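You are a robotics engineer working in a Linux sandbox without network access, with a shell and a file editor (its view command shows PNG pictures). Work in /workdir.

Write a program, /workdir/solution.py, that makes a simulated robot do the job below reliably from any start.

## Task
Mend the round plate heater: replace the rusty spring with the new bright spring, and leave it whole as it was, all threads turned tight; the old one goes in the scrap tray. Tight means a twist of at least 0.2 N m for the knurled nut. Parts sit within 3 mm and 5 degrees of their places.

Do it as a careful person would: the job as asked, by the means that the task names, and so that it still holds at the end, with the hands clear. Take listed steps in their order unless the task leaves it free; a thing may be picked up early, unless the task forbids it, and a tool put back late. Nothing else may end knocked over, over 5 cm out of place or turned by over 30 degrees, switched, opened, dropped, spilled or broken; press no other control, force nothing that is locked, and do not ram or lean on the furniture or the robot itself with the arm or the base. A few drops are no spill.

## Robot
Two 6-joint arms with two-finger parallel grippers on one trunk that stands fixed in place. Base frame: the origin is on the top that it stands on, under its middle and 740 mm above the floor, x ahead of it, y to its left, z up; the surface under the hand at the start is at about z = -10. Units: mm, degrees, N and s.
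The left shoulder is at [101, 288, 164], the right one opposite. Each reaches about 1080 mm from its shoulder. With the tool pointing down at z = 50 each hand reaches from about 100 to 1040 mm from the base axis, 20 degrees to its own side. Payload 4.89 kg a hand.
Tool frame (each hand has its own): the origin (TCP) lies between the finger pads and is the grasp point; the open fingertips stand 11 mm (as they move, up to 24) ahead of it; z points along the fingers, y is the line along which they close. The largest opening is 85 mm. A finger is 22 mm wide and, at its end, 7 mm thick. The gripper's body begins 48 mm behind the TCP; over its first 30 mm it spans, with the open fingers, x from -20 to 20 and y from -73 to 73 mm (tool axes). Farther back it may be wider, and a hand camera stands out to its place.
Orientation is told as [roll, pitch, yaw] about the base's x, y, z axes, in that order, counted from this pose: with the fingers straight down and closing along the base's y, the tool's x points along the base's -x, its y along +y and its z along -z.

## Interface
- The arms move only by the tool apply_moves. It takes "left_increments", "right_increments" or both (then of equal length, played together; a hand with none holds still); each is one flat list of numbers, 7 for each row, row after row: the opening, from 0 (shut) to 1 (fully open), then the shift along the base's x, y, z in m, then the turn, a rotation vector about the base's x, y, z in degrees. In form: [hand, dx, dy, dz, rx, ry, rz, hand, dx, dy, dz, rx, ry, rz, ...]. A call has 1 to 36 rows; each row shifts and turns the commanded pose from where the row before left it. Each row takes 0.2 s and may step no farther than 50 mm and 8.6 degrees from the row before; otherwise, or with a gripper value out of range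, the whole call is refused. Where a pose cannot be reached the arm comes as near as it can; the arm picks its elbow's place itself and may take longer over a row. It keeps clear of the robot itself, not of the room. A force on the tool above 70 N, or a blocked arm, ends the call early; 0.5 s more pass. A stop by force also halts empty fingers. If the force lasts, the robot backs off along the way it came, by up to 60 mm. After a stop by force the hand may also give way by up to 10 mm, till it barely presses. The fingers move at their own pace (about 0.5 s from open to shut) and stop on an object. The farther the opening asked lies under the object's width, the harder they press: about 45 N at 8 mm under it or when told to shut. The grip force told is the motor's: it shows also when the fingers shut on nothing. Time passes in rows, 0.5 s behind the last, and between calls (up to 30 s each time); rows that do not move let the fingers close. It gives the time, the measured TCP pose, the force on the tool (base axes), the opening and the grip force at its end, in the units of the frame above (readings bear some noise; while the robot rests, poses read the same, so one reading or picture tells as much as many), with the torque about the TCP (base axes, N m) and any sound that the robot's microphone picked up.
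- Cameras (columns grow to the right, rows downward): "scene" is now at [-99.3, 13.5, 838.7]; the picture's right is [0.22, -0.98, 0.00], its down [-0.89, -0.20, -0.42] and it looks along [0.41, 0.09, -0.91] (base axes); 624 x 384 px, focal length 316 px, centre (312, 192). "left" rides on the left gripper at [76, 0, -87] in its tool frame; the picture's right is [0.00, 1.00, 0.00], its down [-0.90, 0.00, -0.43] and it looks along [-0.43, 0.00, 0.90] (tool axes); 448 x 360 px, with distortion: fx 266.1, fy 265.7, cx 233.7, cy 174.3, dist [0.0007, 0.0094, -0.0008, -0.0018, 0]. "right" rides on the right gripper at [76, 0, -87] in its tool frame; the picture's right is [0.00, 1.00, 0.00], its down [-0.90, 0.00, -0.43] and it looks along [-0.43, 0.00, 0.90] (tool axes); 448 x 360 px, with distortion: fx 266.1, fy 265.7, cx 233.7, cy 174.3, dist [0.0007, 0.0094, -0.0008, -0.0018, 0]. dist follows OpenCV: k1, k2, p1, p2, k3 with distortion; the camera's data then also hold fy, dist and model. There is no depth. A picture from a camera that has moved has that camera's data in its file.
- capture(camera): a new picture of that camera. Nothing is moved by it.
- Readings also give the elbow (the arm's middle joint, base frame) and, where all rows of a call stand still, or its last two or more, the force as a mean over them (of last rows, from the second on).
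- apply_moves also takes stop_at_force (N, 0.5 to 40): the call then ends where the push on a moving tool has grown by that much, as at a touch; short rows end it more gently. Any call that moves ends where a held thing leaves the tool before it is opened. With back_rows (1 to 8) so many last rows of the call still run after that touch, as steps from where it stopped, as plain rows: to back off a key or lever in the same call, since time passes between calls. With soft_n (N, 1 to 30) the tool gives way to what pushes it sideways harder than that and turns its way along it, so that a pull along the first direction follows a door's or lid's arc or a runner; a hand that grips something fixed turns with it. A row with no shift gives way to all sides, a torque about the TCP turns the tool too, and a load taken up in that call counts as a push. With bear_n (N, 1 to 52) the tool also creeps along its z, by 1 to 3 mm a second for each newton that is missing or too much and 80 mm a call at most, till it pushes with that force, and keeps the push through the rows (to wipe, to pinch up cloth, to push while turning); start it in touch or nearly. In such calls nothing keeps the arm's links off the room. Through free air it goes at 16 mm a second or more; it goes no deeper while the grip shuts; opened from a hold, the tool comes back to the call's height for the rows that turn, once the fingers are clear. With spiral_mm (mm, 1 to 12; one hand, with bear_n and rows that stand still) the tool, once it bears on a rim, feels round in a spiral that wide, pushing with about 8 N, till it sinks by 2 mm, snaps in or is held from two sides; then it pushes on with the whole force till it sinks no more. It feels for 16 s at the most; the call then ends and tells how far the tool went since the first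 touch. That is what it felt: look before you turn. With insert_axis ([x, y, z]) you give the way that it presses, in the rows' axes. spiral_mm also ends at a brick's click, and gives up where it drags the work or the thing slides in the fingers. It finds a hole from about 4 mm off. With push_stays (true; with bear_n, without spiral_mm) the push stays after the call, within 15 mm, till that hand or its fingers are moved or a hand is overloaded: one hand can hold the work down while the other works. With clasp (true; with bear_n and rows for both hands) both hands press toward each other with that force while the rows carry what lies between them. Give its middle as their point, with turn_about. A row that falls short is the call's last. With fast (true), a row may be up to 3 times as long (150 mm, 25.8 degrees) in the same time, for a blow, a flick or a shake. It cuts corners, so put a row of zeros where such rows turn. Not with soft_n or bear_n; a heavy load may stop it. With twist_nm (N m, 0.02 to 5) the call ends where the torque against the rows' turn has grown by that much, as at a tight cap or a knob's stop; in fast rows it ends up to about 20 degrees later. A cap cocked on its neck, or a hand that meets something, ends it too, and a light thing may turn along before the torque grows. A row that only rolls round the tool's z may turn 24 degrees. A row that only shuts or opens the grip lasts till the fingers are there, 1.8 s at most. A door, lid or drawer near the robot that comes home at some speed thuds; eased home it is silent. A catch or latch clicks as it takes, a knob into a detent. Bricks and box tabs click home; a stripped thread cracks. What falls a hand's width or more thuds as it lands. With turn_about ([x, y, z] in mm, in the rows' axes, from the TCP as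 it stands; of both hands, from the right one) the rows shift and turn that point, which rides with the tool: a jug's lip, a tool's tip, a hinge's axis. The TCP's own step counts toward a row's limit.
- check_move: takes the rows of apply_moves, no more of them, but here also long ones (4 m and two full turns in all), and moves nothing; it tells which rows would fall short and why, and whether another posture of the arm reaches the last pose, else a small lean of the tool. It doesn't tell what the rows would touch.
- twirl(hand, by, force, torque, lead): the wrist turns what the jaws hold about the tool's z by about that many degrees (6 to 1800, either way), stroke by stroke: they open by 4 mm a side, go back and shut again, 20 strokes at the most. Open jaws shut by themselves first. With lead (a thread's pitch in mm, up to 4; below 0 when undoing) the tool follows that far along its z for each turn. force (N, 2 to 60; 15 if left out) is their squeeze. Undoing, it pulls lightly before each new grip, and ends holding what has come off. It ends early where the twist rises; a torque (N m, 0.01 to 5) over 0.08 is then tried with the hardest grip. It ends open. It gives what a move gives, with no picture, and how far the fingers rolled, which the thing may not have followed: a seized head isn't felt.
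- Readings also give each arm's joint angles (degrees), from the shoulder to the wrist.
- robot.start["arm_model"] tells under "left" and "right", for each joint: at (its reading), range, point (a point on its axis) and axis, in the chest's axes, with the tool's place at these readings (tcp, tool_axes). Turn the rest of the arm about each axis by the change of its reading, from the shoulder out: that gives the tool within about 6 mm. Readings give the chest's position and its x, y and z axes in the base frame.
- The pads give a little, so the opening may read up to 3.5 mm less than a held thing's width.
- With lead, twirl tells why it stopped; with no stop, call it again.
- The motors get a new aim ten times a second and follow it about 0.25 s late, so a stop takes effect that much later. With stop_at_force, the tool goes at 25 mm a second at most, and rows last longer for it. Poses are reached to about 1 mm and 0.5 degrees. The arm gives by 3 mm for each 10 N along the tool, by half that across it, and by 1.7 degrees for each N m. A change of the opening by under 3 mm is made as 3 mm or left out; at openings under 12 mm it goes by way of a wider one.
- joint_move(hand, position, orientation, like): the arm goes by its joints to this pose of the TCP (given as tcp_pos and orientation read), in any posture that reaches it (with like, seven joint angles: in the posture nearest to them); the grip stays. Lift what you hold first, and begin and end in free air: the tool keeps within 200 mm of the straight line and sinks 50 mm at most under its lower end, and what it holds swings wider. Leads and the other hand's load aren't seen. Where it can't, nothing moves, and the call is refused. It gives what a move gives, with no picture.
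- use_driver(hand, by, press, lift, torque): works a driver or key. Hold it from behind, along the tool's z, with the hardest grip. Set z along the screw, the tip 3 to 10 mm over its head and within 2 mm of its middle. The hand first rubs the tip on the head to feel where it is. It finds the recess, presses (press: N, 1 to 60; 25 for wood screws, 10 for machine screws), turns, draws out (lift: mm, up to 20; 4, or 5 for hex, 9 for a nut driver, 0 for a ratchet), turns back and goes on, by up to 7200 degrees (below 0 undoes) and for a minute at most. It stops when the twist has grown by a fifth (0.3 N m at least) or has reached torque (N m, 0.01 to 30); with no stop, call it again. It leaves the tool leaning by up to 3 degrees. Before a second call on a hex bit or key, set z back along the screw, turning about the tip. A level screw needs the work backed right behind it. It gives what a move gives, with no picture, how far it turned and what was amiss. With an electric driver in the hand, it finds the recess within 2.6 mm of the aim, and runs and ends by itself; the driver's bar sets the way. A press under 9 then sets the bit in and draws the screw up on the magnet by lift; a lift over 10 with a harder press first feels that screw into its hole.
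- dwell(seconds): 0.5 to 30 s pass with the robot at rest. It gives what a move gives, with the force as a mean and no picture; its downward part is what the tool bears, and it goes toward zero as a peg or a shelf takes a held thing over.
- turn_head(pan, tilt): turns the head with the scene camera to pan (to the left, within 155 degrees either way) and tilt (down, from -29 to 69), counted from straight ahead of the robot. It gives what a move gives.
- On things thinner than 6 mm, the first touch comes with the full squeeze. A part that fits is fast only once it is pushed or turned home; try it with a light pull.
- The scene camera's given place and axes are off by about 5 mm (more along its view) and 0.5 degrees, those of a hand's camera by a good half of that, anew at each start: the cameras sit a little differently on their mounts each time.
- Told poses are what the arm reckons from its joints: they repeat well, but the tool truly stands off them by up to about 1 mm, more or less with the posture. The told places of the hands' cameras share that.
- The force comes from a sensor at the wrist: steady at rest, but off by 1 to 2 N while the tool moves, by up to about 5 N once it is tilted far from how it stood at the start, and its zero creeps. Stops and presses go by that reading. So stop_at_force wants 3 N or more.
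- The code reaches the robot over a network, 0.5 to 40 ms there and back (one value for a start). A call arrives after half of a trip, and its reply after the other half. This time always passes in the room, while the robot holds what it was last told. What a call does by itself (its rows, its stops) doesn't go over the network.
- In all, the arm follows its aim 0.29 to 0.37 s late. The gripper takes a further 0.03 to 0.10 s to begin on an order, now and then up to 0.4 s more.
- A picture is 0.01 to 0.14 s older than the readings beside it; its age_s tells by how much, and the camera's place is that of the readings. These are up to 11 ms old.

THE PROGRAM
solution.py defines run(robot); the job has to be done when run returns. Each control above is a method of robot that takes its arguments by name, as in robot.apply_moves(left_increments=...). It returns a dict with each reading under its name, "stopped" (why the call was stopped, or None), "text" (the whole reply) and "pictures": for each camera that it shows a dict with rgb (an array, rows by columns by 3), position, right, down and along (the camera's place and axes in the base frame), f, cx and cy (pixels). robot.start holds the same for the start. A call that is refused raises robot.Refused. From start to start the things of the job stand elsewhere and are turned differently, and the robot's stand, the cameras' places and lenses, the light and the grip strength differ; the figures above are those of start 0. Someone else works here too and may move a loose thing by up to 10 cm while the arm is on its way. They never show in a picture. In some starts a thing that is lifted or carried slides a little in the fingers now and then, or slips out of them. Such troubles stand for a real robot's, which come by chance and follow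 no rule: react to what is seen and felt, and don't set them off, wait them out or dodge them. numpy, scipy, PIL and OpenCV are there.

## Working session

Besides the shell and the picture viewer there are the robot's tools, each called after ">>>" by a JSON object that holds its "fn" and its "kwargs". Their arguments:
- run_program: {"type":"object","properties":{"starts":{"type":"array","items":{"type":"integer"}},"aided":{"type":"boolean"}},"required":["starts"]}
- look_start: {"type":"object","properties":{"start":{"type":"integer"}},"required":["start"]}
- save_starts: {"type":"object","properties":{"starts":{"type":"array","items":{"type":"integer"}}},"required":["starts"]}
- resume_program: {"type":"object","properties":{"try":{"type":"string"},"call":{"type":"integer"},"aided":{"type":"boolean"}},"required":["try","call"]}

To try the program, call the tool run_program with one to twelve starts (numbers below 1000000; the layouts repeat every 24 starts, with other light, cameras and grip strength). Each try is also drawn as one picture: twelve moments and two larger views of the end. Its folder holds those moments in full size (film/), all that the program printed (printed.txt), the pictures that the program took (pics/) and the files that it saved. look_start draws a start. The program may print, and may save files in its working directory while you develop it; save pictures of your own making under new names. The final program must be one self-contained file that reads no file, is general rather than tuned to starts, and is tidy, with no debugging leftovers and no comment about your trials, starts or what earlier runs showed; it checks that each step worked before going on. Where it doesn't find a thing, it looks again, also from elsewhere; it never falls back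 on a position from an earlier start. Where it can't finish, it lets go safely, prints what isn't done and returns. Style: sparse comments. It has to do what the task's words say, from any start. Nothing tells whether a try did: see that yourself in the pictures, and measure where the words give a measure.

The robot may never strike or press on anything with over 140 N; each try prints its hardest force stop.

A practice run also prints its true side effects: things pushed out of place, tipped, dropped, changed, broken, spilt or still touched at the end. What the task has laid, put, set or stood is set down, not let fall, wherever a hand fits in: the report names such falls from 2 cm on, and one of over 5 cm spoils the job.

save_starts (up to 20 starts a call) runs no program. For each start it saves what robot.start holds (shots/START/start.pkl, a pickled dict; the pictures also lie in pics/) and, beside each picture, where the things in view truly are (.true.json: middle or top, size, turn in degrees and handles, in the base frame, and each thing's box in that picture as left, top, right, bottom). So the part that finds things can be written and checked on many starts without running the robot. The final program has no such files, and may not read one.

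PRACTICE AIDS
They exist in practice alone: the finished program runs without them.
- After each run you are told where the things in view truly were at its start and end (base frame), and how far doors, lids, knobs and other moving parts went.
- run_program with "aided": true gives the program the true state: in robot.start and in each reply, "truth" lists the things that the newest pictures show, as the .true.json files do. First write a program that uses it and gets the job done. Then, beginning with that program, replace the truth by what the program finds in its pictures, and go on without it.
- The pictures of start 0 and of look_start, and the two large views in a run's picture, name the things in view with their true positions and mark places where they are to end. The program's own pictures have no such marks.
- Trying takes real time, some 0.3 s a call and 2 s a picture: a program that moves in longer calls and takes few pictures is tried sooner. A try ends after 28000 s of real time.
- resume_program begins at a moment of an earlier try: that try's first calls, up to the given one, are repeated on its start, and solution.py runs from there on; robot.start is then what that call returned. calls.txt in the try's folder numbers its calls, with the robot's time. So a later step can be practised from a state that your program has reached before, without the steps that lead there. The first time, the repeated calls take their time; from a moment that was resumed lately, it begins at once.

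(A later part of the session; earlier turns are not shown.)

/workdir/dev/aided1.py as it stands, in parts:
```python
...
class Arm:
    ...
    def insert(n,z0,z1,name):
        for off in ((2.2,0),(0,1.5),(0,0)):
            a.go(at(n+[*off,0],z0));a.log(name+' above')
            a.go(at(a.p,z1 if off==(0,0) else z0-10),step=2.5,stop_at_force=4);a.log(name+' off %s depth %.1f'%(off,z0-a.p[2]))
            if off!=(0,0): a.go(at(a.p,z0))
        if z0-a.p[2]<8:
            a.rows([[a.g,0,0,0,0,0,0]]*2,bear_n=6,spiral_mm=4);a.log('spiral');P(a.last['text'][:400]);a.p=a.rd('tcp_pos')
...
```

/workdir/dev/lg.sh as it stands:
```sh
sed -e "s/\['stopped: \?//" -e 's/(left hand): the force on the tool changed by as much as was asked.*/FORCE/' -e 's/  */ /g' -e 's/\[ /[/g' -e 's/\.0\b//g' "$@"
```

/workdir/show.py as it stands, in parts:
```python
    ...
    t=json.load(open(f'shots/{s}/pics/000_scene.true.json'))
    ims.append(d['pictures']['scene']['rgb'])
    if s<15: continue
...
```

```bash
cd /workdir; for s in 0 2 7 8 21 23; do echo == $s; sh dev/lg.sh runs/009_start$s/log.txt | grep -E 'torque grew|^twirl|^slow|^step|^hard|spiral|nut_down|nut_tight' | sed -e 's/cmd \[[^]]*\]//' -e 's/(left hand).*//' -e "s/('bright sp[^)]*)//" -e 's/ F \[[^]]*\]//'| cut -c1-170 | awk '/^step/{n=split($0,a,"]");split(a[3],b," ");printf "%s ", b[3];next}{print}'; done; for s in 0 2 3 7 8 16 21 23; do echo $s $(grep -o -E '^[a-z]+ off .* depth [0-9.]+' runs/009_start$s/log.txt | awk '{print substr($1,1,1) $NF}'); done
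```

```text
== 0
do t 351.7  p [300.4 129.8 90.1] [0. 0. 7.8] [-0.03 -0.02 -0.26] w 24.4 16.8 ['stopped in row 9 
 nut_down [, ('knurled n', [300, 130, 73], -154, 0)]
hard t 352.6  p [300.3 129.8 90.1] [0. -0.1 8.2] [0.16 0.13 -0.21] w 24.4 42.3 
0.02 0.11 0.3 0.32 0.28 0.29 0.25 0.58  nut_tight [, ('knurled n', [300, 130, 73], -162, 0)]
spiral t 383.8  p [374.8 80.4 97.9] [-0.1 0.1 0.5] [0.01 0.05 0.02] w 23.9 18.1 ['the left tool went since the first touch: [-1.2, 0.5, -7.6]', 'stopped in row 2 
do t 441.5  p [374.9 80. 89.3] [0. 0.1 5.4] [0.01 0.05 -0.14] w 23.9 10 ['stopped in row 9 
 nut_down [, ('knurled n', [375, 80, 73], -153, 0)]
twirl t 452.9  p [375. 80. 89.4] [0. 0.1 1.1] [0.03 0.08 0.02] w 35.6 0.2 ['fingers rolled: 0', 'strokes: 2', 'stopped: the twist at the wrist rose to the torque asked fo
 nut_tight [, ('knurled n', [375, 80, 73], -158, 0)]
spiral t 473.8  p [380.2 169.8 97.6] [0. 0.1 0.1] [0.04 0.1 0.04] w 23.9 17.9 ['the left tool went since the first touch: [-0.3, -0.1, -7.1]', 'stopped in row 2 
do t 530.8  p [380.6 170. 88.7] [-0.2 -0.1 6.4] [0.01 0.08 -0.03] w 23.9 10.9 ['stopped in row 9 
 nut_down [, ('knurled n', [381, 170, 73], -152, 0)]
slow t 535.2  p [380.8 170. 88.8] [-0.2 0. -3.3] [0.07 -0.12 0.17] w 23.9 40.7 ['stopped in row 9 
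 nut_tight [, ('knurled n', [381, 170, 73], -161, 0)]
== 2
do t 355  p [348.1 69.1 90.5] [-0.1 0.2 12.7] [0.07 -0.07 -0.18] w 23.9 16.9 ['stopped in row 7 
 nut_down [, ('knurled n', [348, 69, 74], 169, 0)]
hard t 355.9  p [348.1 69.1 90.5] [-0.1 0.2 13.1] [-0.01 -0.24 -0.16] w 23.9 46.1 
0.25 0.19 0.32 0.36 0.38 0.23 0.23 0.24  nut_tight [, ('knurled n', [349, 69, 74], 157, 0)]
do t 441.4  p [368.7 -18.9 89.7] [0. 0.2 -35.8] [0.08 -0.02 -0.2 ] w 23.9 17.9 ['stopped in row 9 
 nut_down [, ('knurled n', [369, -19, 74], 166, 0)]
twirl t 452.9  p [368.6 -18.9 89.8] [0. 0.2 -42.3] [0.02 -0.04 0.02] w 35.6 0.1 ['fingers rolled: 0', 'strokes: 2', 'stopped: the twist at the wrist rose to the torque as
 nut_tight [, ('knurled n', [369, -19, 74], 159, 0)]
do t 528.4  p [434.4 43.6 90.6] [-0.1 0.2 5.4] [-0.01 -0.01 -0.26] w 23.9 17.7 ['stopped in row 9 
 nut_down [, ('knurled n', [435, 44, 74], 162, 0)]
slow t 530.7  p [434.4 43.6 90.5] [-0.1 0.2 3.8] [0.1 -0.04 -0.24] w 23.9 45.5 ['stopped in row 4 
 nut_tight [, ('knurled n', [435, 44, 74], 162, 0)]
== 7
spiral t 308.1  p [320.6 73.3 108.2] [-0.1 0.2 0.5] [-0.12 0.06 0.01] w 24 22.7 ['the left tool went since the first touch: [-1.8, 0.5, -7.6]', 'stopped in row 2 
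do t 366.6  p [320.6 73.2 99.6] [-0.2 -0.1 4.1] [-0.02 -0.01 0. ] w 24.4 18.5 ['stopped in row 9 
 nut_down [, ('knurled n', [321, 73, 83], -149, 0)]
hard t 368.1  p [320.7 73.2 99.6] [-0.2 -0.1 5.9] [0.21 -0.16 0.05] w 24.4 36.2 
0.17 0.1 0.11 0.24 0.53 0.48 0.37 0.59  nut_tight [, ('knurled n', [321, 74, 83], -163, 0)]
spiral t 400.9  p [400.6 30.9 108.1] [-0.1 -0.4 1.6] [0.01 0.05 -0.01] w 24 23.1 ['the left tool went since the first touch: [-0.1, 0, 0]', 'stopped in row 2 
do t 459.2  p [400.3 30.8 99.6] [-0.1 -0.5 -0.7] [0.04 0. -0.02] w 25.6 18.9 ['stopped in row 9 
 nut_down [, ('knurled n', [401, 31, 83], -126, 0)]
twirl t 474.7  p [400.5 30.5 99.5] [-0.1 -0.5 -42.8] [-0.03 -0.08 0. ] w 38 0 ['fingers rolled: 60', 'strokes: 2']
 nut_tight [, ('knurled n', [401, 31, 83], -154, 0)]
do t 552  p [397.6 121. 98.9] [0.2 -0.4 1.6] [0.01 0.02 -0.04] w 24 16.5 ['stopped in row 9 
 nut_down [, ('knurled n', [397, 121, 83], -155, 0)]
slow t 554.1  p [397.6 121.1 98.9] [0.1 -0.5 1.9] [-0.09 0.09 -0.39] w 24 36.4 ['stopped in row 4 
 nut_tight [, ('knurled n', [397, 121, 83], -155, 0)]
== 8
spiral t 287.1  p [287.4 86.5 109.5] [-1.2 -0.1 -9.4] [-0.04 0.07 0.04] w 24.8 39.8 ['the left tool went since the first touch: [-0.5, 1.6, -4.1]', 'stopped in row 2 
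do t 362.6  p [237.3 94.3 97.5] [-0.9 -0.1 -36.1] [-0.01 0.01 -0.24] w 23.9 16.5 ['stopped in row 9 
 nut_down [, ('knurled n', [236, 94, 81], -150, 0)]
hard t 363.5  p [237.3 94.2 97.6] [-0.9 -0.1 -35.1] [-0.07 -0.03 -0.24] w 23.9 37.9 
0.25 0.38 0.25 0.42 0.49 0.1 -0.06 0.33  nut_tight [, ('knurled n', [236, 95, 81], -161, 0)]
spiral t 395.9  p [303.7 35.3 106. ] [-1.3 -0.3 1.4] [-0.1 0.14 0.02] w 23.9 18.9 ['the left tool went since the first touch: [-1.1, 0.1, -0.1]', 'stopped in row 2 
do t 453.8  p [303.9 35.2 97.5] [-0.7 -0.2 4.1] [-0.08 0.09 0.03] w 24.8 19.2 ['stopped in row 8 
 nut_down [, ('knurled n', [304, 35, 81], -103, 0), ('green pro', [321, 31, 10], -104, 0)]
twirl t 465  p [303.7 35.2 97.5] [-0.3 -0.2 -0.8] [-0.09 0.05 0.03] w 36.9 0 ['fingers rolled: 0', 'strokes: 2', 'stopped: the twist at the wrist rose to the torque asked
 nut_tight [, ('knurled n', [304, 35, 81], -115, 0), ('green pro', [321, 31, 10], -104, 0)]
do t 542.5  p [322.5 124.4 97.3] [-0.2 -0.2 -16. ] [-0.07 0.06 0.06] w 24.5 13.9 ['stopped in row 10 
 nut_down [, ('knurled n', [322, 124, 81], -125, 0)]
slow t 545.4  p [322.6 124.3 97.3] [-0.1 -0.2 -20.2] [-0.13 0. -0.09] w 23.9 36.1 ['stopped in row 6 
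 nut_tight [, ('knurled n', [322, 124, 81], -131, 0)]
== 21
do t 312.9  p [370.5 150.1 102.1] [0. 0.1 -72.5] [-0.01 -0.03 -0.13] w 25.2 20.1 ['stopped in row 12 
 nut_down [, ('knurled n', [371, 150, 84], -13, 0)]
hard t 313.8  p [370.5 150.1 102. ] [0. 0.1 -71.5] [-0.02 -0.01 -0.03] w 25.2 41.3 
0.03 0. 0.01 0.02 0.02 0.02 0.02 -0.01  nut_tight [, ('knurled n', [371, 150, 84], -28, 0)]
spiral t 345.4  p [409.9 69.5 103.9] [0. 0. 1.2] [-0.03 -0.01 0.01] w 23.9 16.9 ['the left tool went since the first touch: [-1.2, 0, -7.2]', 'stopped in row 2 
do t 402.6  p [410.1 69. 94.9] [0.1 0. 3.4] [0. -0.01 0.07] w 24.7 19.6 ['stopped in row 9 
 nut_down [, ('knurled n', [410, 69, 79], 166, 0)]
twirl t 414.2  p [410. 68.9 95.1] [0. 0. 3.] [-0.07 0.03 0. ] w 35.6 0 ['fingers rolled: 0', 'strokes: 2', 'stopped: the twist at the wrist rose to the torque asked for']
 nut_tight [, ('knurled n', [410, 69, 79], 159, 0)]
do t 489.1  p [460.5 144.2 96.9] [0.3 0.2 3.4] [-0.08 0.01 -0.22] w 23.9 16.2 ['stopped in row 9 
 nut_down [, ('knurled n', [461, 144, 79], 159, 0)]
slow t 492.6  p [460.6 144.1 96.7] [0.2 0.1 1.6] [-0.11 -0.02 -0.39] w 23.9 38 ['stopped in row 6 
 nut_tight [, ('knurled n', [461, 144, 79], 159, 0)]
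== 23
spiral t 300.5  p [307.5 55.9 101.4] [-0.1 -0.2 -0.3] [-0.01 0.05 0.02] w 23.9 19.6 ['the left tool went since the first touch: [-0.2, 0.3, -0.1]', 'stopped in row 2 
do t 357.1  p [307.7 56.2 92.8] [-0.1 -0.5 6. ] [-0.01 0.01 -0.32] w 23.9 17.4 ['stopped in row 8 
 nut_down [, ('knurled n', [308, 56, 76], -153, 0)]
hard t 358.2  p [307.8 56.1 92.8] [-0.1 -0.5 6.4] [0.09 0.22 -0.16] w 23.9 38.7 
0.2 0.23 0.45 0.48 0.37 0.5 0.55 0.4  nut_tight [, ('knurled n', [308, 56, 76], -163, 0)]
do t 443.3  p [374. -6.3 92.5] [-0.1 -0.6 -6. ] [-0.02 0. 0.03] w 24.4 18 ['stopped in row 9 
 nut_down [, ('knurled n', [373, -7, 76], -121, 0)]
twirl t 456  p [372.8 -6.1 92.7] [0. -0.5 -14.8] [-0.03 -0.01 -0.02] w 36.4 0.1 ['fingers rolled: 29', 'strokes: 2', 'stopped: the twist at the wrist rose to the torque a
 nut_tight [, ('knurled n', [373, -7, 76], -155, 0)]
do t 532.6  p [394.3 81.4 92.3] [0. -0.4 3.2] [0. -0.04 0.04] w 24.4 18.2 ['stopped in row 9 
 nut_down [, ('knurled n', [395, 81, 76], -151, 0)]
slow t 536  p [394.3 81.4 92.3] [0. -0.4 -2.2] [-0.11 0. 0. ] w 24.4 37.8 ['stopped in row 6 
 nut_tight [, ('knurled n', [395, 81, 76], -157, 0)]
0 s10.0 s10.0 s57.4 b5.5 b10.0 b25.0 n4.9 n5.2 n12.6 n5.3 n5.3 n5.3 n5.5 n5.4 n6.1
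2 s6.7 s5.8 s57.0 b10.0 b5.7 b21.0 n4.9 n6.2 n12.9 n5.8 n6.4 n13.6 n5.1 n5.2 n12.6
3 s4.9 s10.0 s55.8 b10.0 b10.0 b31.0 n5.0 n6.4 n12.6 n5.4 n5.4 n13.1 n5.8 n5.6 n6.8
7 s6.0 s10.0 s57.0 b5.5 b5.7 b25.1 n4.9 n5.0 n5.0 n5.1 n4.9 n6.3 n5.6 n5.8 n13.5
8 s10.0 s10.0 s57.0 b5.5 b5.7 b5.5 n5.4 n10.0 n12.9 n5.1 n10.0 n5.9 n5.7 n5.6 n13.7
16 s10.0 s10.0 s63.0 b6.5 b9.1 b24.7 n2.7 n3.9 n10.5 n5.4 n6.5 n12.1 n5.8 n6.6 n13.1
21 s6.5 s5.6 s57.0 b5.9 b10.0 b20.9 n5.1 n5.4 n13.2 n5.4 n5.2 n6.0 n2.9 n2.9 n10.7
23 s10.0 s10.0 s57.1 b5.2 b10.0 b24.8 n4.9 n4.6 n5.3 n4.9 n10.0 n12.6 n5.7 n6.7 n13.4
```

```bash
cd /workdir; for s in 5 ; do echo == $s; sh dev/lg.sh runs/009_start$s/log.txt | grep -v '^undo' | sed -e 's/cmd \[[^]]*\]//' -e 's/(left hand).*//' -e "s/('bright sp[^)]*)//" | cut -c1-150 | sed -n '7,45p'; done
```

```text
== 5
 hover_nut [('knurled n', [210, 27, 74], -105, 0)]
down t 20.8  p [209.8 26.9 93.1] [-0.1 0. 141.3] F [-0.2 0.3 0.5] [-0.08 0.02 0.02] w 41.9 0 
grip t 21.9  p [209.9 27.4 93.3] [-0.1 0. 141.3] F [0.2 1.4 2. ] [-0.04 0.11 0.1 ] w 23.9 21.2 
 nut_on [('knurled n', [210, 27, 74], -106, 0)]
lift t 69.1  p [210.1 27.3 115.1] [0. 0.1 117.3] F [0.1 0.2 -0.8] [-0.03 0.05 0. ] w 25.9 33 
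 nut_held [('knurled n', [209, 28, 108], -133, 0), ('rusty spr', [210, 27, 44], -105, 0)]
 nut_held [('knurled n', [209, 164, 13], -133, 0)]
set t 75.2  p [210. 163.4 32.3] [0. 0. 0.3] F [-0.2 0.5 1. ] [-0.06 0.08 0.02] w 25.9 33.5 ["stopped in row 4 FORCE
 nut_parked [('knurled n', [210, 164, 8], -132, 0)]
 hover_nut [, ('knurled n', [273, -37, 74], -105, 0)]
down t 83.6  p [273. -36.8 93.2] [0. -0.2 142.1] F [0.2 0.4 -0.1] [-0.06 0.08 0.06] w 42.8 0 
grip t 84.6  p [273.1 -36.7 93.1] [0. -0.1 142.1] F [0.2 0.6 0.4] [-0.06 0.1 0.04] w 23.9 21 
 nut_on [, ('knurled n', [273, -37, 74], -105, 0)]
lift t 131.6  p [273. -36.7 114.9] [-0.1 0.1 117.9] F [-0.1 0.3 -0.4] [-0.05 0.03 0. ] w 25.2 27.7 
 nut_held [, ('knurled n', [272, -37, 109], -147, 0)]
 nut_held [('knurled n', [270, 164, 13], -148, 0)]
set t 138.1  p [270.2 163.7 30.3] [-0.2 0. -0.2] F [0. 0.3 1. ] [-0.05 0.01 0.02] w 25.2 28 ["stopped in row 5 FORCE
 nut_parked [('knurled n', [270, 164, 8], -148, 0)]
 hover_nut [, ('knurled n', [297, 50, 74], -105, 0), ('green pro', [295, 34, 3], -92, 0)]
down t 145.9  p [298.1 49.9 93. ] [-0.1 -0.1 152.4] F [0. 0.6 0.7] [-0.11 0.03 0.02] w 40.3 0.1 
grip t 147  p [297.6 49.6 92.8] [0. -0.1 152.3] F [0.5 -3.5 0.4] [-0.03 0.05 -0.02] w 25.2 28.1 
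 nut_on [, ('knurled n', [297, 50, 74], -105, 0), ('green pro', [295, 34, 3], -92, 0)]
lift t 194.6  p [297.7 50.8 115. ] [0. -0.1 128.2] F [0.2 0.3 -0.2] [-0.08 0.05 -0.02] w 25.9 33.1 
 nut_held [, ('knurled n', [297, 49, 107], -135, 0), ('green pro', [295, 34, 3], -92, 0)]
 nut_held [('knurled n', [330, 163, 13], -135, 0)]
set t 200.7  p [329.8 162.9 30.4] [-0.2 -0.1 0.2] F [0.4 0.1 0.6] [-0.03 0.04 0.04] w 25.9 33.3 ["stopped in row 5 FORCE
 nut_parked [('knurled n', [330, 163, 8], -135, 0)]
 nonuts []
 hover_knob [('round pla', [265, 12, 40], -105, 0), ('spring br', [247, 17, 79], -105, 0)]
knob t 208.4  p [259.4 12.4 101.9] [0. -0.1 -15.4] F [-0.1 0.2 0.5] [-0.03 0.02 0.02] w 24.8 42.9 
 knob_on [('round pla', [265, 12, 40], -105, 0), ('spring br', [247, 16, 79], -105, 0)]
lift t 210.2  p [259.2 12.5 126.7] [-0.1 -0.1 -15.4] F [0.2 0.3 -0.9] [-0.05 0.08 0. ] w 24.8 42.9 
 knob_held [('round pla', [265, 12, 40], -105, 0), ('spring br', [247, 17, 127], -105, 0)]
 knob_held [('spring br', [297, -153, 29], -105, 0)]
set t 215.4  p [309.5 -156.1 41.8] [0. -0.1 -15.5] F [0.1 0.2 0.9] [-0.02 0. 0.01] w 24.8 42.5 ["stopped in row 8 FORCE
 knob_parked [('spring br', [297, -153, 19], -105, 0)]
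 nobracket []
rusty 0
 hover_old [('rusty spr', [209, 26, 44], -105, 0)]
```

```bash
cd /workdir; f(){ sh dev/lg.sh runs/009_start$1/log.txt | grep -v -E '^undo|above|^do|^step' | sed -e 's/cmd \[[^]]*\]//' -e 's/(left hand).*//' -e "s/('green[^)]*)//" -e "s/('round[^)]*)//" -e 's/\] \[[^]]*\] w/] w/' | cut -c1-150; }; f 5 | sed -n '48,72p'; echo; f 10 | sed -n '52,72p'; echo; f 16 | grep -E "new|bright spring"; echo; f 3 | grep knob_parked
```

```text
[{'name': 'scrap tray', 'top': [190, -153, 4], 'size': [104, 79], 'yaw': -92}] [190. -153. 4.]
 t 232  p [190. -152.5 59.6] [0.1 0. -150. ] F [0.4 0.3 0.4] w 18 35.8 
tray t 235  p [190.2 -152.8 42. ] [0.1 0. -150. ] F [0.1 0.2 0.5] w 18 35.2 ["stopped in row 12 FORCE
 in_tray [('rusty spr', [189, -153, 20], 102, 0), ('scrap tra', [190, -153, 13], -92, 0)]
 new_high [('bright sp', [176, 168, 16], -146, 0)]
 new_hover [('bright sp', [176, 168, 16], -146, 0)]
[{'name': 'bright spring', 'centre': [176, 168, 16], 'size': [19, 18, 32], 'yaw': -146, 'tilt': 0, 'foot_top_z': [0, 32]}] [176. 168. 16.]
new t 243.6  p [176.1 168.4 38.6] [-0.1 -0.1 -100. ] F [0.1 1. 0.7] w 18.7 42.6 
 new_on [('bright sp', [176, 168, 16], -146, 0)]
 new_held [('bright sp', [312, 13, 117], -46, 0)]
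 new_over [('bright sp', [210, 28, 113], -46, 0)]
spring off (2.2, 0) depth 4.7 t 251  p [211.9 27. 118.3] [-0.2 0.1 -0.1] F [0.4 0.3 1. ] w 18.7 42.7 ["stopped in row 4 FORCE
spring off (0, 1.5) depth 10 t 254.2  p [209.6 28.6 112.9] [-0.2 0.1 -0.1] F [0.3 0.1 0.3] w 18.7 43.2 
spring off (0, 0) depth 56.3 t 261.6  p [209.8 27.4 66.7] [-0.2 0.1 -0.1] F [0.2 0.5 0.9] w 18.7 42.5 ["stopped in row 26 FORCE
 new_in [('bright sp', [210, 27, 44], -45, 0)]
 knob_parked [('spring br', [297, -153, 19], -105, 0)]
knob t 267.9  p [309.7 -156.8 41.8] [0. 0.1 -15.2] F [-0.3 0.1 0.6] w 24.8 42.9 
 knob_over [, ('spring br', [247, 17, 113], -105, 0)]
bracket off (2.2, 0) depth 6.7 t 272.6  p [261.6 13.2 120.3] [-0.1 0.1 -15.2] F [0.2 0.6 -0.8] w 24.8 42.4 ["stopped in row 4 FORCE
bracket off (0, 1.5) depth 10 t 275.9  p [259.6 14.9 117.5] [-0.1 0.1 -15.2] F [0.2 0.2 -0.3] w 24.8 42.8 
bracket off (0, 0) depth 25 t 280.8  p [259.8 12.7 102. ] [0. 0.1 -15.2] F [0. 0.3 1.4] w 24.8 43.1 ["stopped in row 13 FORCE
 knob_in [, ('spring br', [247, 16, 79], -105, 0)]
 nut_parked [('knurled n', [210, 164, 8], -132, 0)]
nut t 287.6  p [210. 162.7 40.1] [0.3 0.7 -0.3] F [-3.1 1.7 16.6] w 20 0.5 ['stops so far: 1, the hardest at 123 N']
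 nut_over [('bright sp', [211, 26, 44], -43, 0)]

 new_high [('bright sp', [170, 154, 25], 35, 0)]
 new_hover [('bright sp', [170, 154, 25], 35, 0)]
[{'name': 'bright spring', 'centre': [170, 154, 25], 'size': [19, 18, 32], 'yaw': 35, 'tilt': 0, 'foot_top_z': [9, 41]}] [170. 154. 25.]
new t 240.7  p [170.2 153.8 47.4] [-0.2 0. -99.9] F [-0.5 0. 0.7] w 18.9 35.4 
 new_on [('bright sp', [170, 154, 25], 35, 0)]
 new_held [('bright sp', [334, 39, 126], 135, 0)]
 new_over [('bright sp', [235, 24, 122], 135, 0)]
spring off (2.2, 0) depth 10 t 247.9  p [237.5 23.3 121.7] [0.2 0.1 -0.3] F [-0.6 0.1 0.7] w 18.9 35.2 
spring off (0, 1.5) depth 10 t 251.1  p [235.6 24.8 122.3] [0.2 0.1 -0.3] F [-0.3 0.1 -0.2] w 18.9 35.7 
spring off (0, 0) depth 56.9 t 258.4  p [235.3 23.2 75.1] [0.2 0.1 -0.3] F [-0.3 0.3 1. ] w 18.9 35.3 ["stopped in row 26 FORCE
 new_in [('bright sp', [234, 23, 53], 135, 0)]
 knob_parked [('spring br', [322, -134, 28], -72, 0)]
knob t 264.5  p [334.7 -129.7 51.4] [0.1 0. 18.2] F [-0.2 -0.1 0.5] w 24.8 43.9 
 knob_over [, ('spring br', [272, 36, 121], -72, 0), ]
bracket off (2.2, 0) depth 5.2 t 269  p [287. 39.9 130.8] [0.1 0. 18.2] F [-0.5 -0.3 0.8] w 24.8 44.4 ["stopped in row 4 FORCE
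bracket off (0, 1.5) depth 10 t 272.2  p [284.6 41.6 126.7] [-0.1 0.1 18.2] F [-0.6 -3.1 0.2] w 24.8 43.8 
bracket off (0, 0) depth 24.5 t 276.9  p [285.2 40.4 111.5] [0.1 0. 18.2] F [-0.3 -0.3 0.7] w 24.8 44.5 ["stopped in row 13 FORCE
 knob_in [, ('spring br', [272, 36, 88], -72, 0), ]
 nut_parked [('knurled n', [234, 188, 17], -115, 0)]
nut t 283.4  p [235.8 190. 48.2] [0.8 0.3 0.3] F [-0.4 0.2 0.8] w 17.6 0 ['stops so far: 1, the hardest at 70 N', 'stopped in row 1 
 nut_over [('bright sp', [234, 23, 53], 135, 0)]

 new_high [('bright sp', [180, 109, 15], -135, 0)]
 new_hover [('bright sp', [180, 109, 15], -135, 0)]
[{'name': 'bright spring', 'centre': [180, 109, 15], 'size': [19, 18, 32], 'yaw': -135, 'tilt': 0, 'foot_top_z': [-1, 31]}] [180. 109. 15.]
new t 241.2  p [179.9 109.2 37.4] [-0.1 0.1 -150.2] F [0. -0.2 -0.1] w 18.8 25.2 
 new_on [('bright sp', [180, 109, 16], -135, 0)]
 new_held []
 new_over []
 new_in []

 knob_parked [('spring br', [413, -88, 23], -103, 0)]
 knob_parked [('spring br', [413, -89, 23], -103, 0)]
```

```bash
cd /workdir; ls runs/009_start0/*.pkl | xargs -n1 basename | tr '\n' ' '; sh dev/lg.sh runs/009_start3/log.txt | grep -A8 knob_parked | tail -9 | cut -c1-200; sh dev/lg.sh runs/009_start16/log.txt | grep -A5 new_on | cut -c1-250; grep -c . runs/009_start16/calls.txt; grep -h -i -E "left the|slip|sound|thud" runs/009*/log.txt | cut -c1-300 | head
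cat > dev/pm.py <<'E'
import sys,numpy as np,cv2,pickle
def load(f):
    r=pickle.load(open(f,'rb'));return list(r['pictures'].values())[0],r
def sheet(ims,cols,out='pics/m.png',names=None):
    ims=[np.ascontiguousarray(i) for i in ims]
    if names:
        for im,n in zip(ims,names): cv2.putText(im,n,(3,12),0,0.4,(255,255,0),1)
    H=max(i.shape[0] for i in ims);W=max(i.shape[1] for i in ims)
    ims=[np.pad(i,((0,H-i.shape[0]),(0,W-i.shape[1]),(0,0))) for i in ims]
    while len(ims)%cols: ims.append(ims[0]*0)
    cv2.imwrite(out,np.vstack([np.hstack(ims[i:i+cols]) for i in range(0,len(ims),cols)])[...,::-1])
if __name__=='__main__':
    cols=int(sys.argv[1]);sc=float(sys.argv[2]);fs=sys.argv[3:]
    sheet([cv2.resize(load(f)[0]['rgb'],None,fx=sc,fy=sc,interpolation=cv2.INTER_CUBIC if sc>1 else cv2.INTER_AREA) for f in fs],cols,names=['/'.join(f.split('/')[-2:])[9:-4] for f in fs])
E
python3 dev/pm.py 4 1 runs/009_start7/{01,02,03,04,09,11,22,24,25,27,28,29,31,32,35,38}_*.pkl
```

```text
01_survey.pkl 02_survey.pkl 03_cal.pkl 04_cal.pkl 05_cal.pkl 06_cal.pkl 07_hover_nut.pkl 08_nut_on.pkl 09_nut_held.pkl 10_nut_held.pkl 11_nut_parked.pkl 12_hover_nut.pkl 13_nut_on.pkl 14_nut_held.pkl 15_nut_held.pkl 16_nut_parked.pkl 17_hover_nut.pkl 18_nut_on.pkl 19_nut_held.pkl 20_nut_held.pkl 21_nut_parked.pkl 22_nonuts.pkl 23_hover_knob.pkl 24_knob_on.pkl 25_knob_held.pkl 26_knob_held.pkl 27_knob_parked.pkl 28_nobracket.pkl 29_hover_old.pkl 30_old_on.pkl 31_old_held.pkl 32_over_tray.pkl 33_in_tray.pkl 34_new_high.pkl 35_new_hover.pkl 36_new_on.pkl 37_new_held.pkl 38_new_over.pkl 39_new_in.pkl 40_knob_parked.pkl 41_knob_over.pkl 42_knob_in.pkl 43_nut_parked.pkl 44_nut_over.pkl 45_nut_in.pkl 46_nut_down.pkl 47_nut_tight.pkl 48_nut_parked.pkl 49_nut_over.pkl 50_nut_in.pkl 51_nut_down.pkl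 52_nut_tight.pkl 53_nut_parked.pkl 54_nut_over.pkl 55_nut_in.pkl 56_nut_down.pkl 57_nut_tight.pkl 58_end.pkl  knob_parked [('spring br', [413, -89, 23], -103, 0)]
knob t 269.2 cmd [425.67 -90. 45. ] p [425.2 -89.9 44.5] [0.2 -0.2 -12.8] F [-0.3 0. 0.1] [-0.02 -0.02 0.02] w 12.1 0 
 knob_over [('round pla', [381, 78, 43], -103, 0)]
bracket above t 272.4 cmd [377.87 80. 130. ] p [378. 79.8 130.4] [0.2 0. -12.8] F [-0.2 -0.1 0.1] [0. -0.02 0.04] w 12.1 0.1 
bracket off (2.2, 0) depth 10 t 273.9 cmd [377.87 80. 120. ] p [377.9 79.9 120.3] [0.2 0. -12.8] F [-0.4 0.3 -0.2] [-0.04 -0.04 0.03] w 12.1 0 
bracket above t 275.6 cmd [375.67 81.5 130. ] p [375.8 81.4 129.5] [0.1 0. -12.8] F [0. 0. 0.] [0. 0.01 0.01] w 12.1 0.1 
bracket off (0, 1.5) depth 10 t 277.1 cmd [375.67 81.5 120. ] p [375.5 81.7 120.5] [0.1 0. -12.8] F [-0.5 0.4 0. ] [-0.05 -0.04 0.02] w 12.1 0 
bracket above t 278.9 cmd [375.67 80. 130. ] p [375.7 79.8 130. ] [0.2 -0.1 -12.8] F [-0.2 0.5 -0.1] [-0.09 -0.01 0.01] w 12.1 0 
bracket off (0, 0) depth 31 t 282.1 cmd [375.67 80. 99. ] p [375.7 79.7 98.7] [0.2 0. -12.8] F [-0.5 0.3 0.3] [-0.03 -0.07 0.02] w 12.1 0 
 new_on [('bright sp', [180, 109, 16], -135, 0)]
 new_held []
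 new_over []
spring above t 245.4 cmd [271.95 90.9 122. ] p [272.1 91.5 121.8] [-0.1 -0.1 -98.5] F [0.3 0. 0.2] [0. 0.04 0. ] w 11.9 0 
spring off (2.2, 0) depth 10 t 246.8 cmd [271.95 90.9 112. ] p [272.2 90.7 112. ] [-0.1 -0.1 -98.5] F [0.3 0. 0.2] [0.01 0.04 0.02] w 11.9 0 
spring above t 248.6 cmd [269.75 92.4 122. ] p [269.3 92.3 121.4] [0. -0.1 -98.5] F [0.1 -0.1 -0.5] [0.02 0.01 0. ] w 11.9 0 
292
nut t 283.4 cmd [235.8 190.   48.2] p [235.8 190.   48.2] [0.8 0.3 0.3] F [-0.4  0.2  0.8] [-0.03 -0.08 -0.02] w 17.6 0.0 ['stops so far: 1, the hardest at 70 N', 'stopped in row 1 (left hand): the held thing left the tool; the commanded pose is now the measured one']
```

View /workdir/pics/m.png

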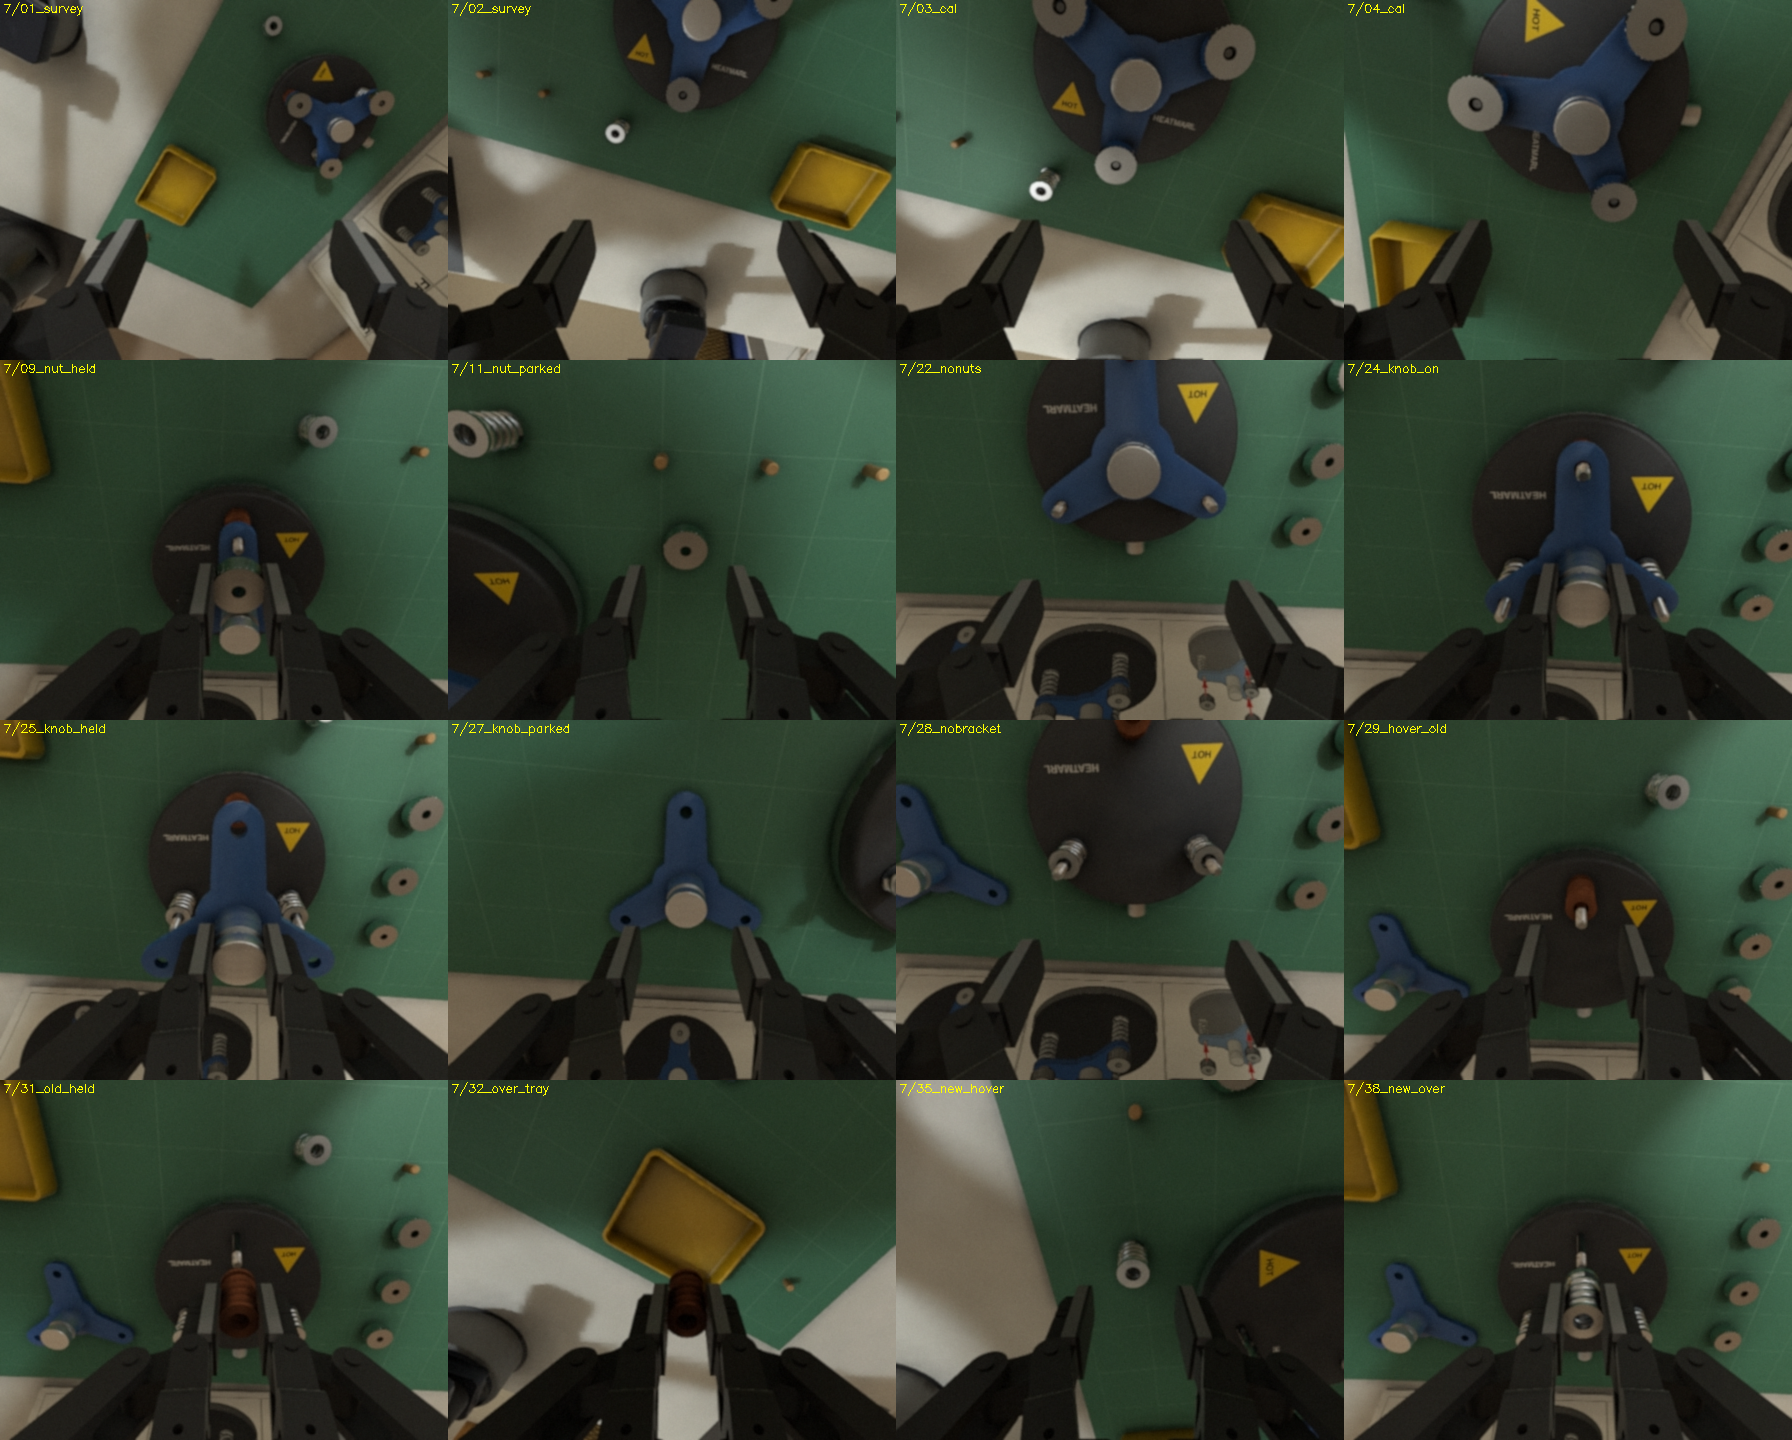

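```bash
cd /workdir; cat > dev/t1.py <<'E'
import sys;sys.path.insert(0,'dev')
from pm import *
import glob
ims=[];names=[]
for s in (0,2,5,8,16,21):
    for n,(u,v) in (('07',(235,195)),('09',(235,230)),('23',(235,205)),('25',(235,235)),('35',(235,190)),('38',(235,215)),('39',(235,175)),('42',(235,85))):
        im=load(glob.glob(f'runs/009_start{s}/{n}_*')[0])[0]['rgb']
        ims.append(cv2.resize(im[v-50:v+50,u-40:u+40],None,fx=2.6,fy=2.6,interpolation=cv2.INTER_CUBIC))
sheet(ims,8)
E
python3 dev/t1.py
```

```text
(no output)
```

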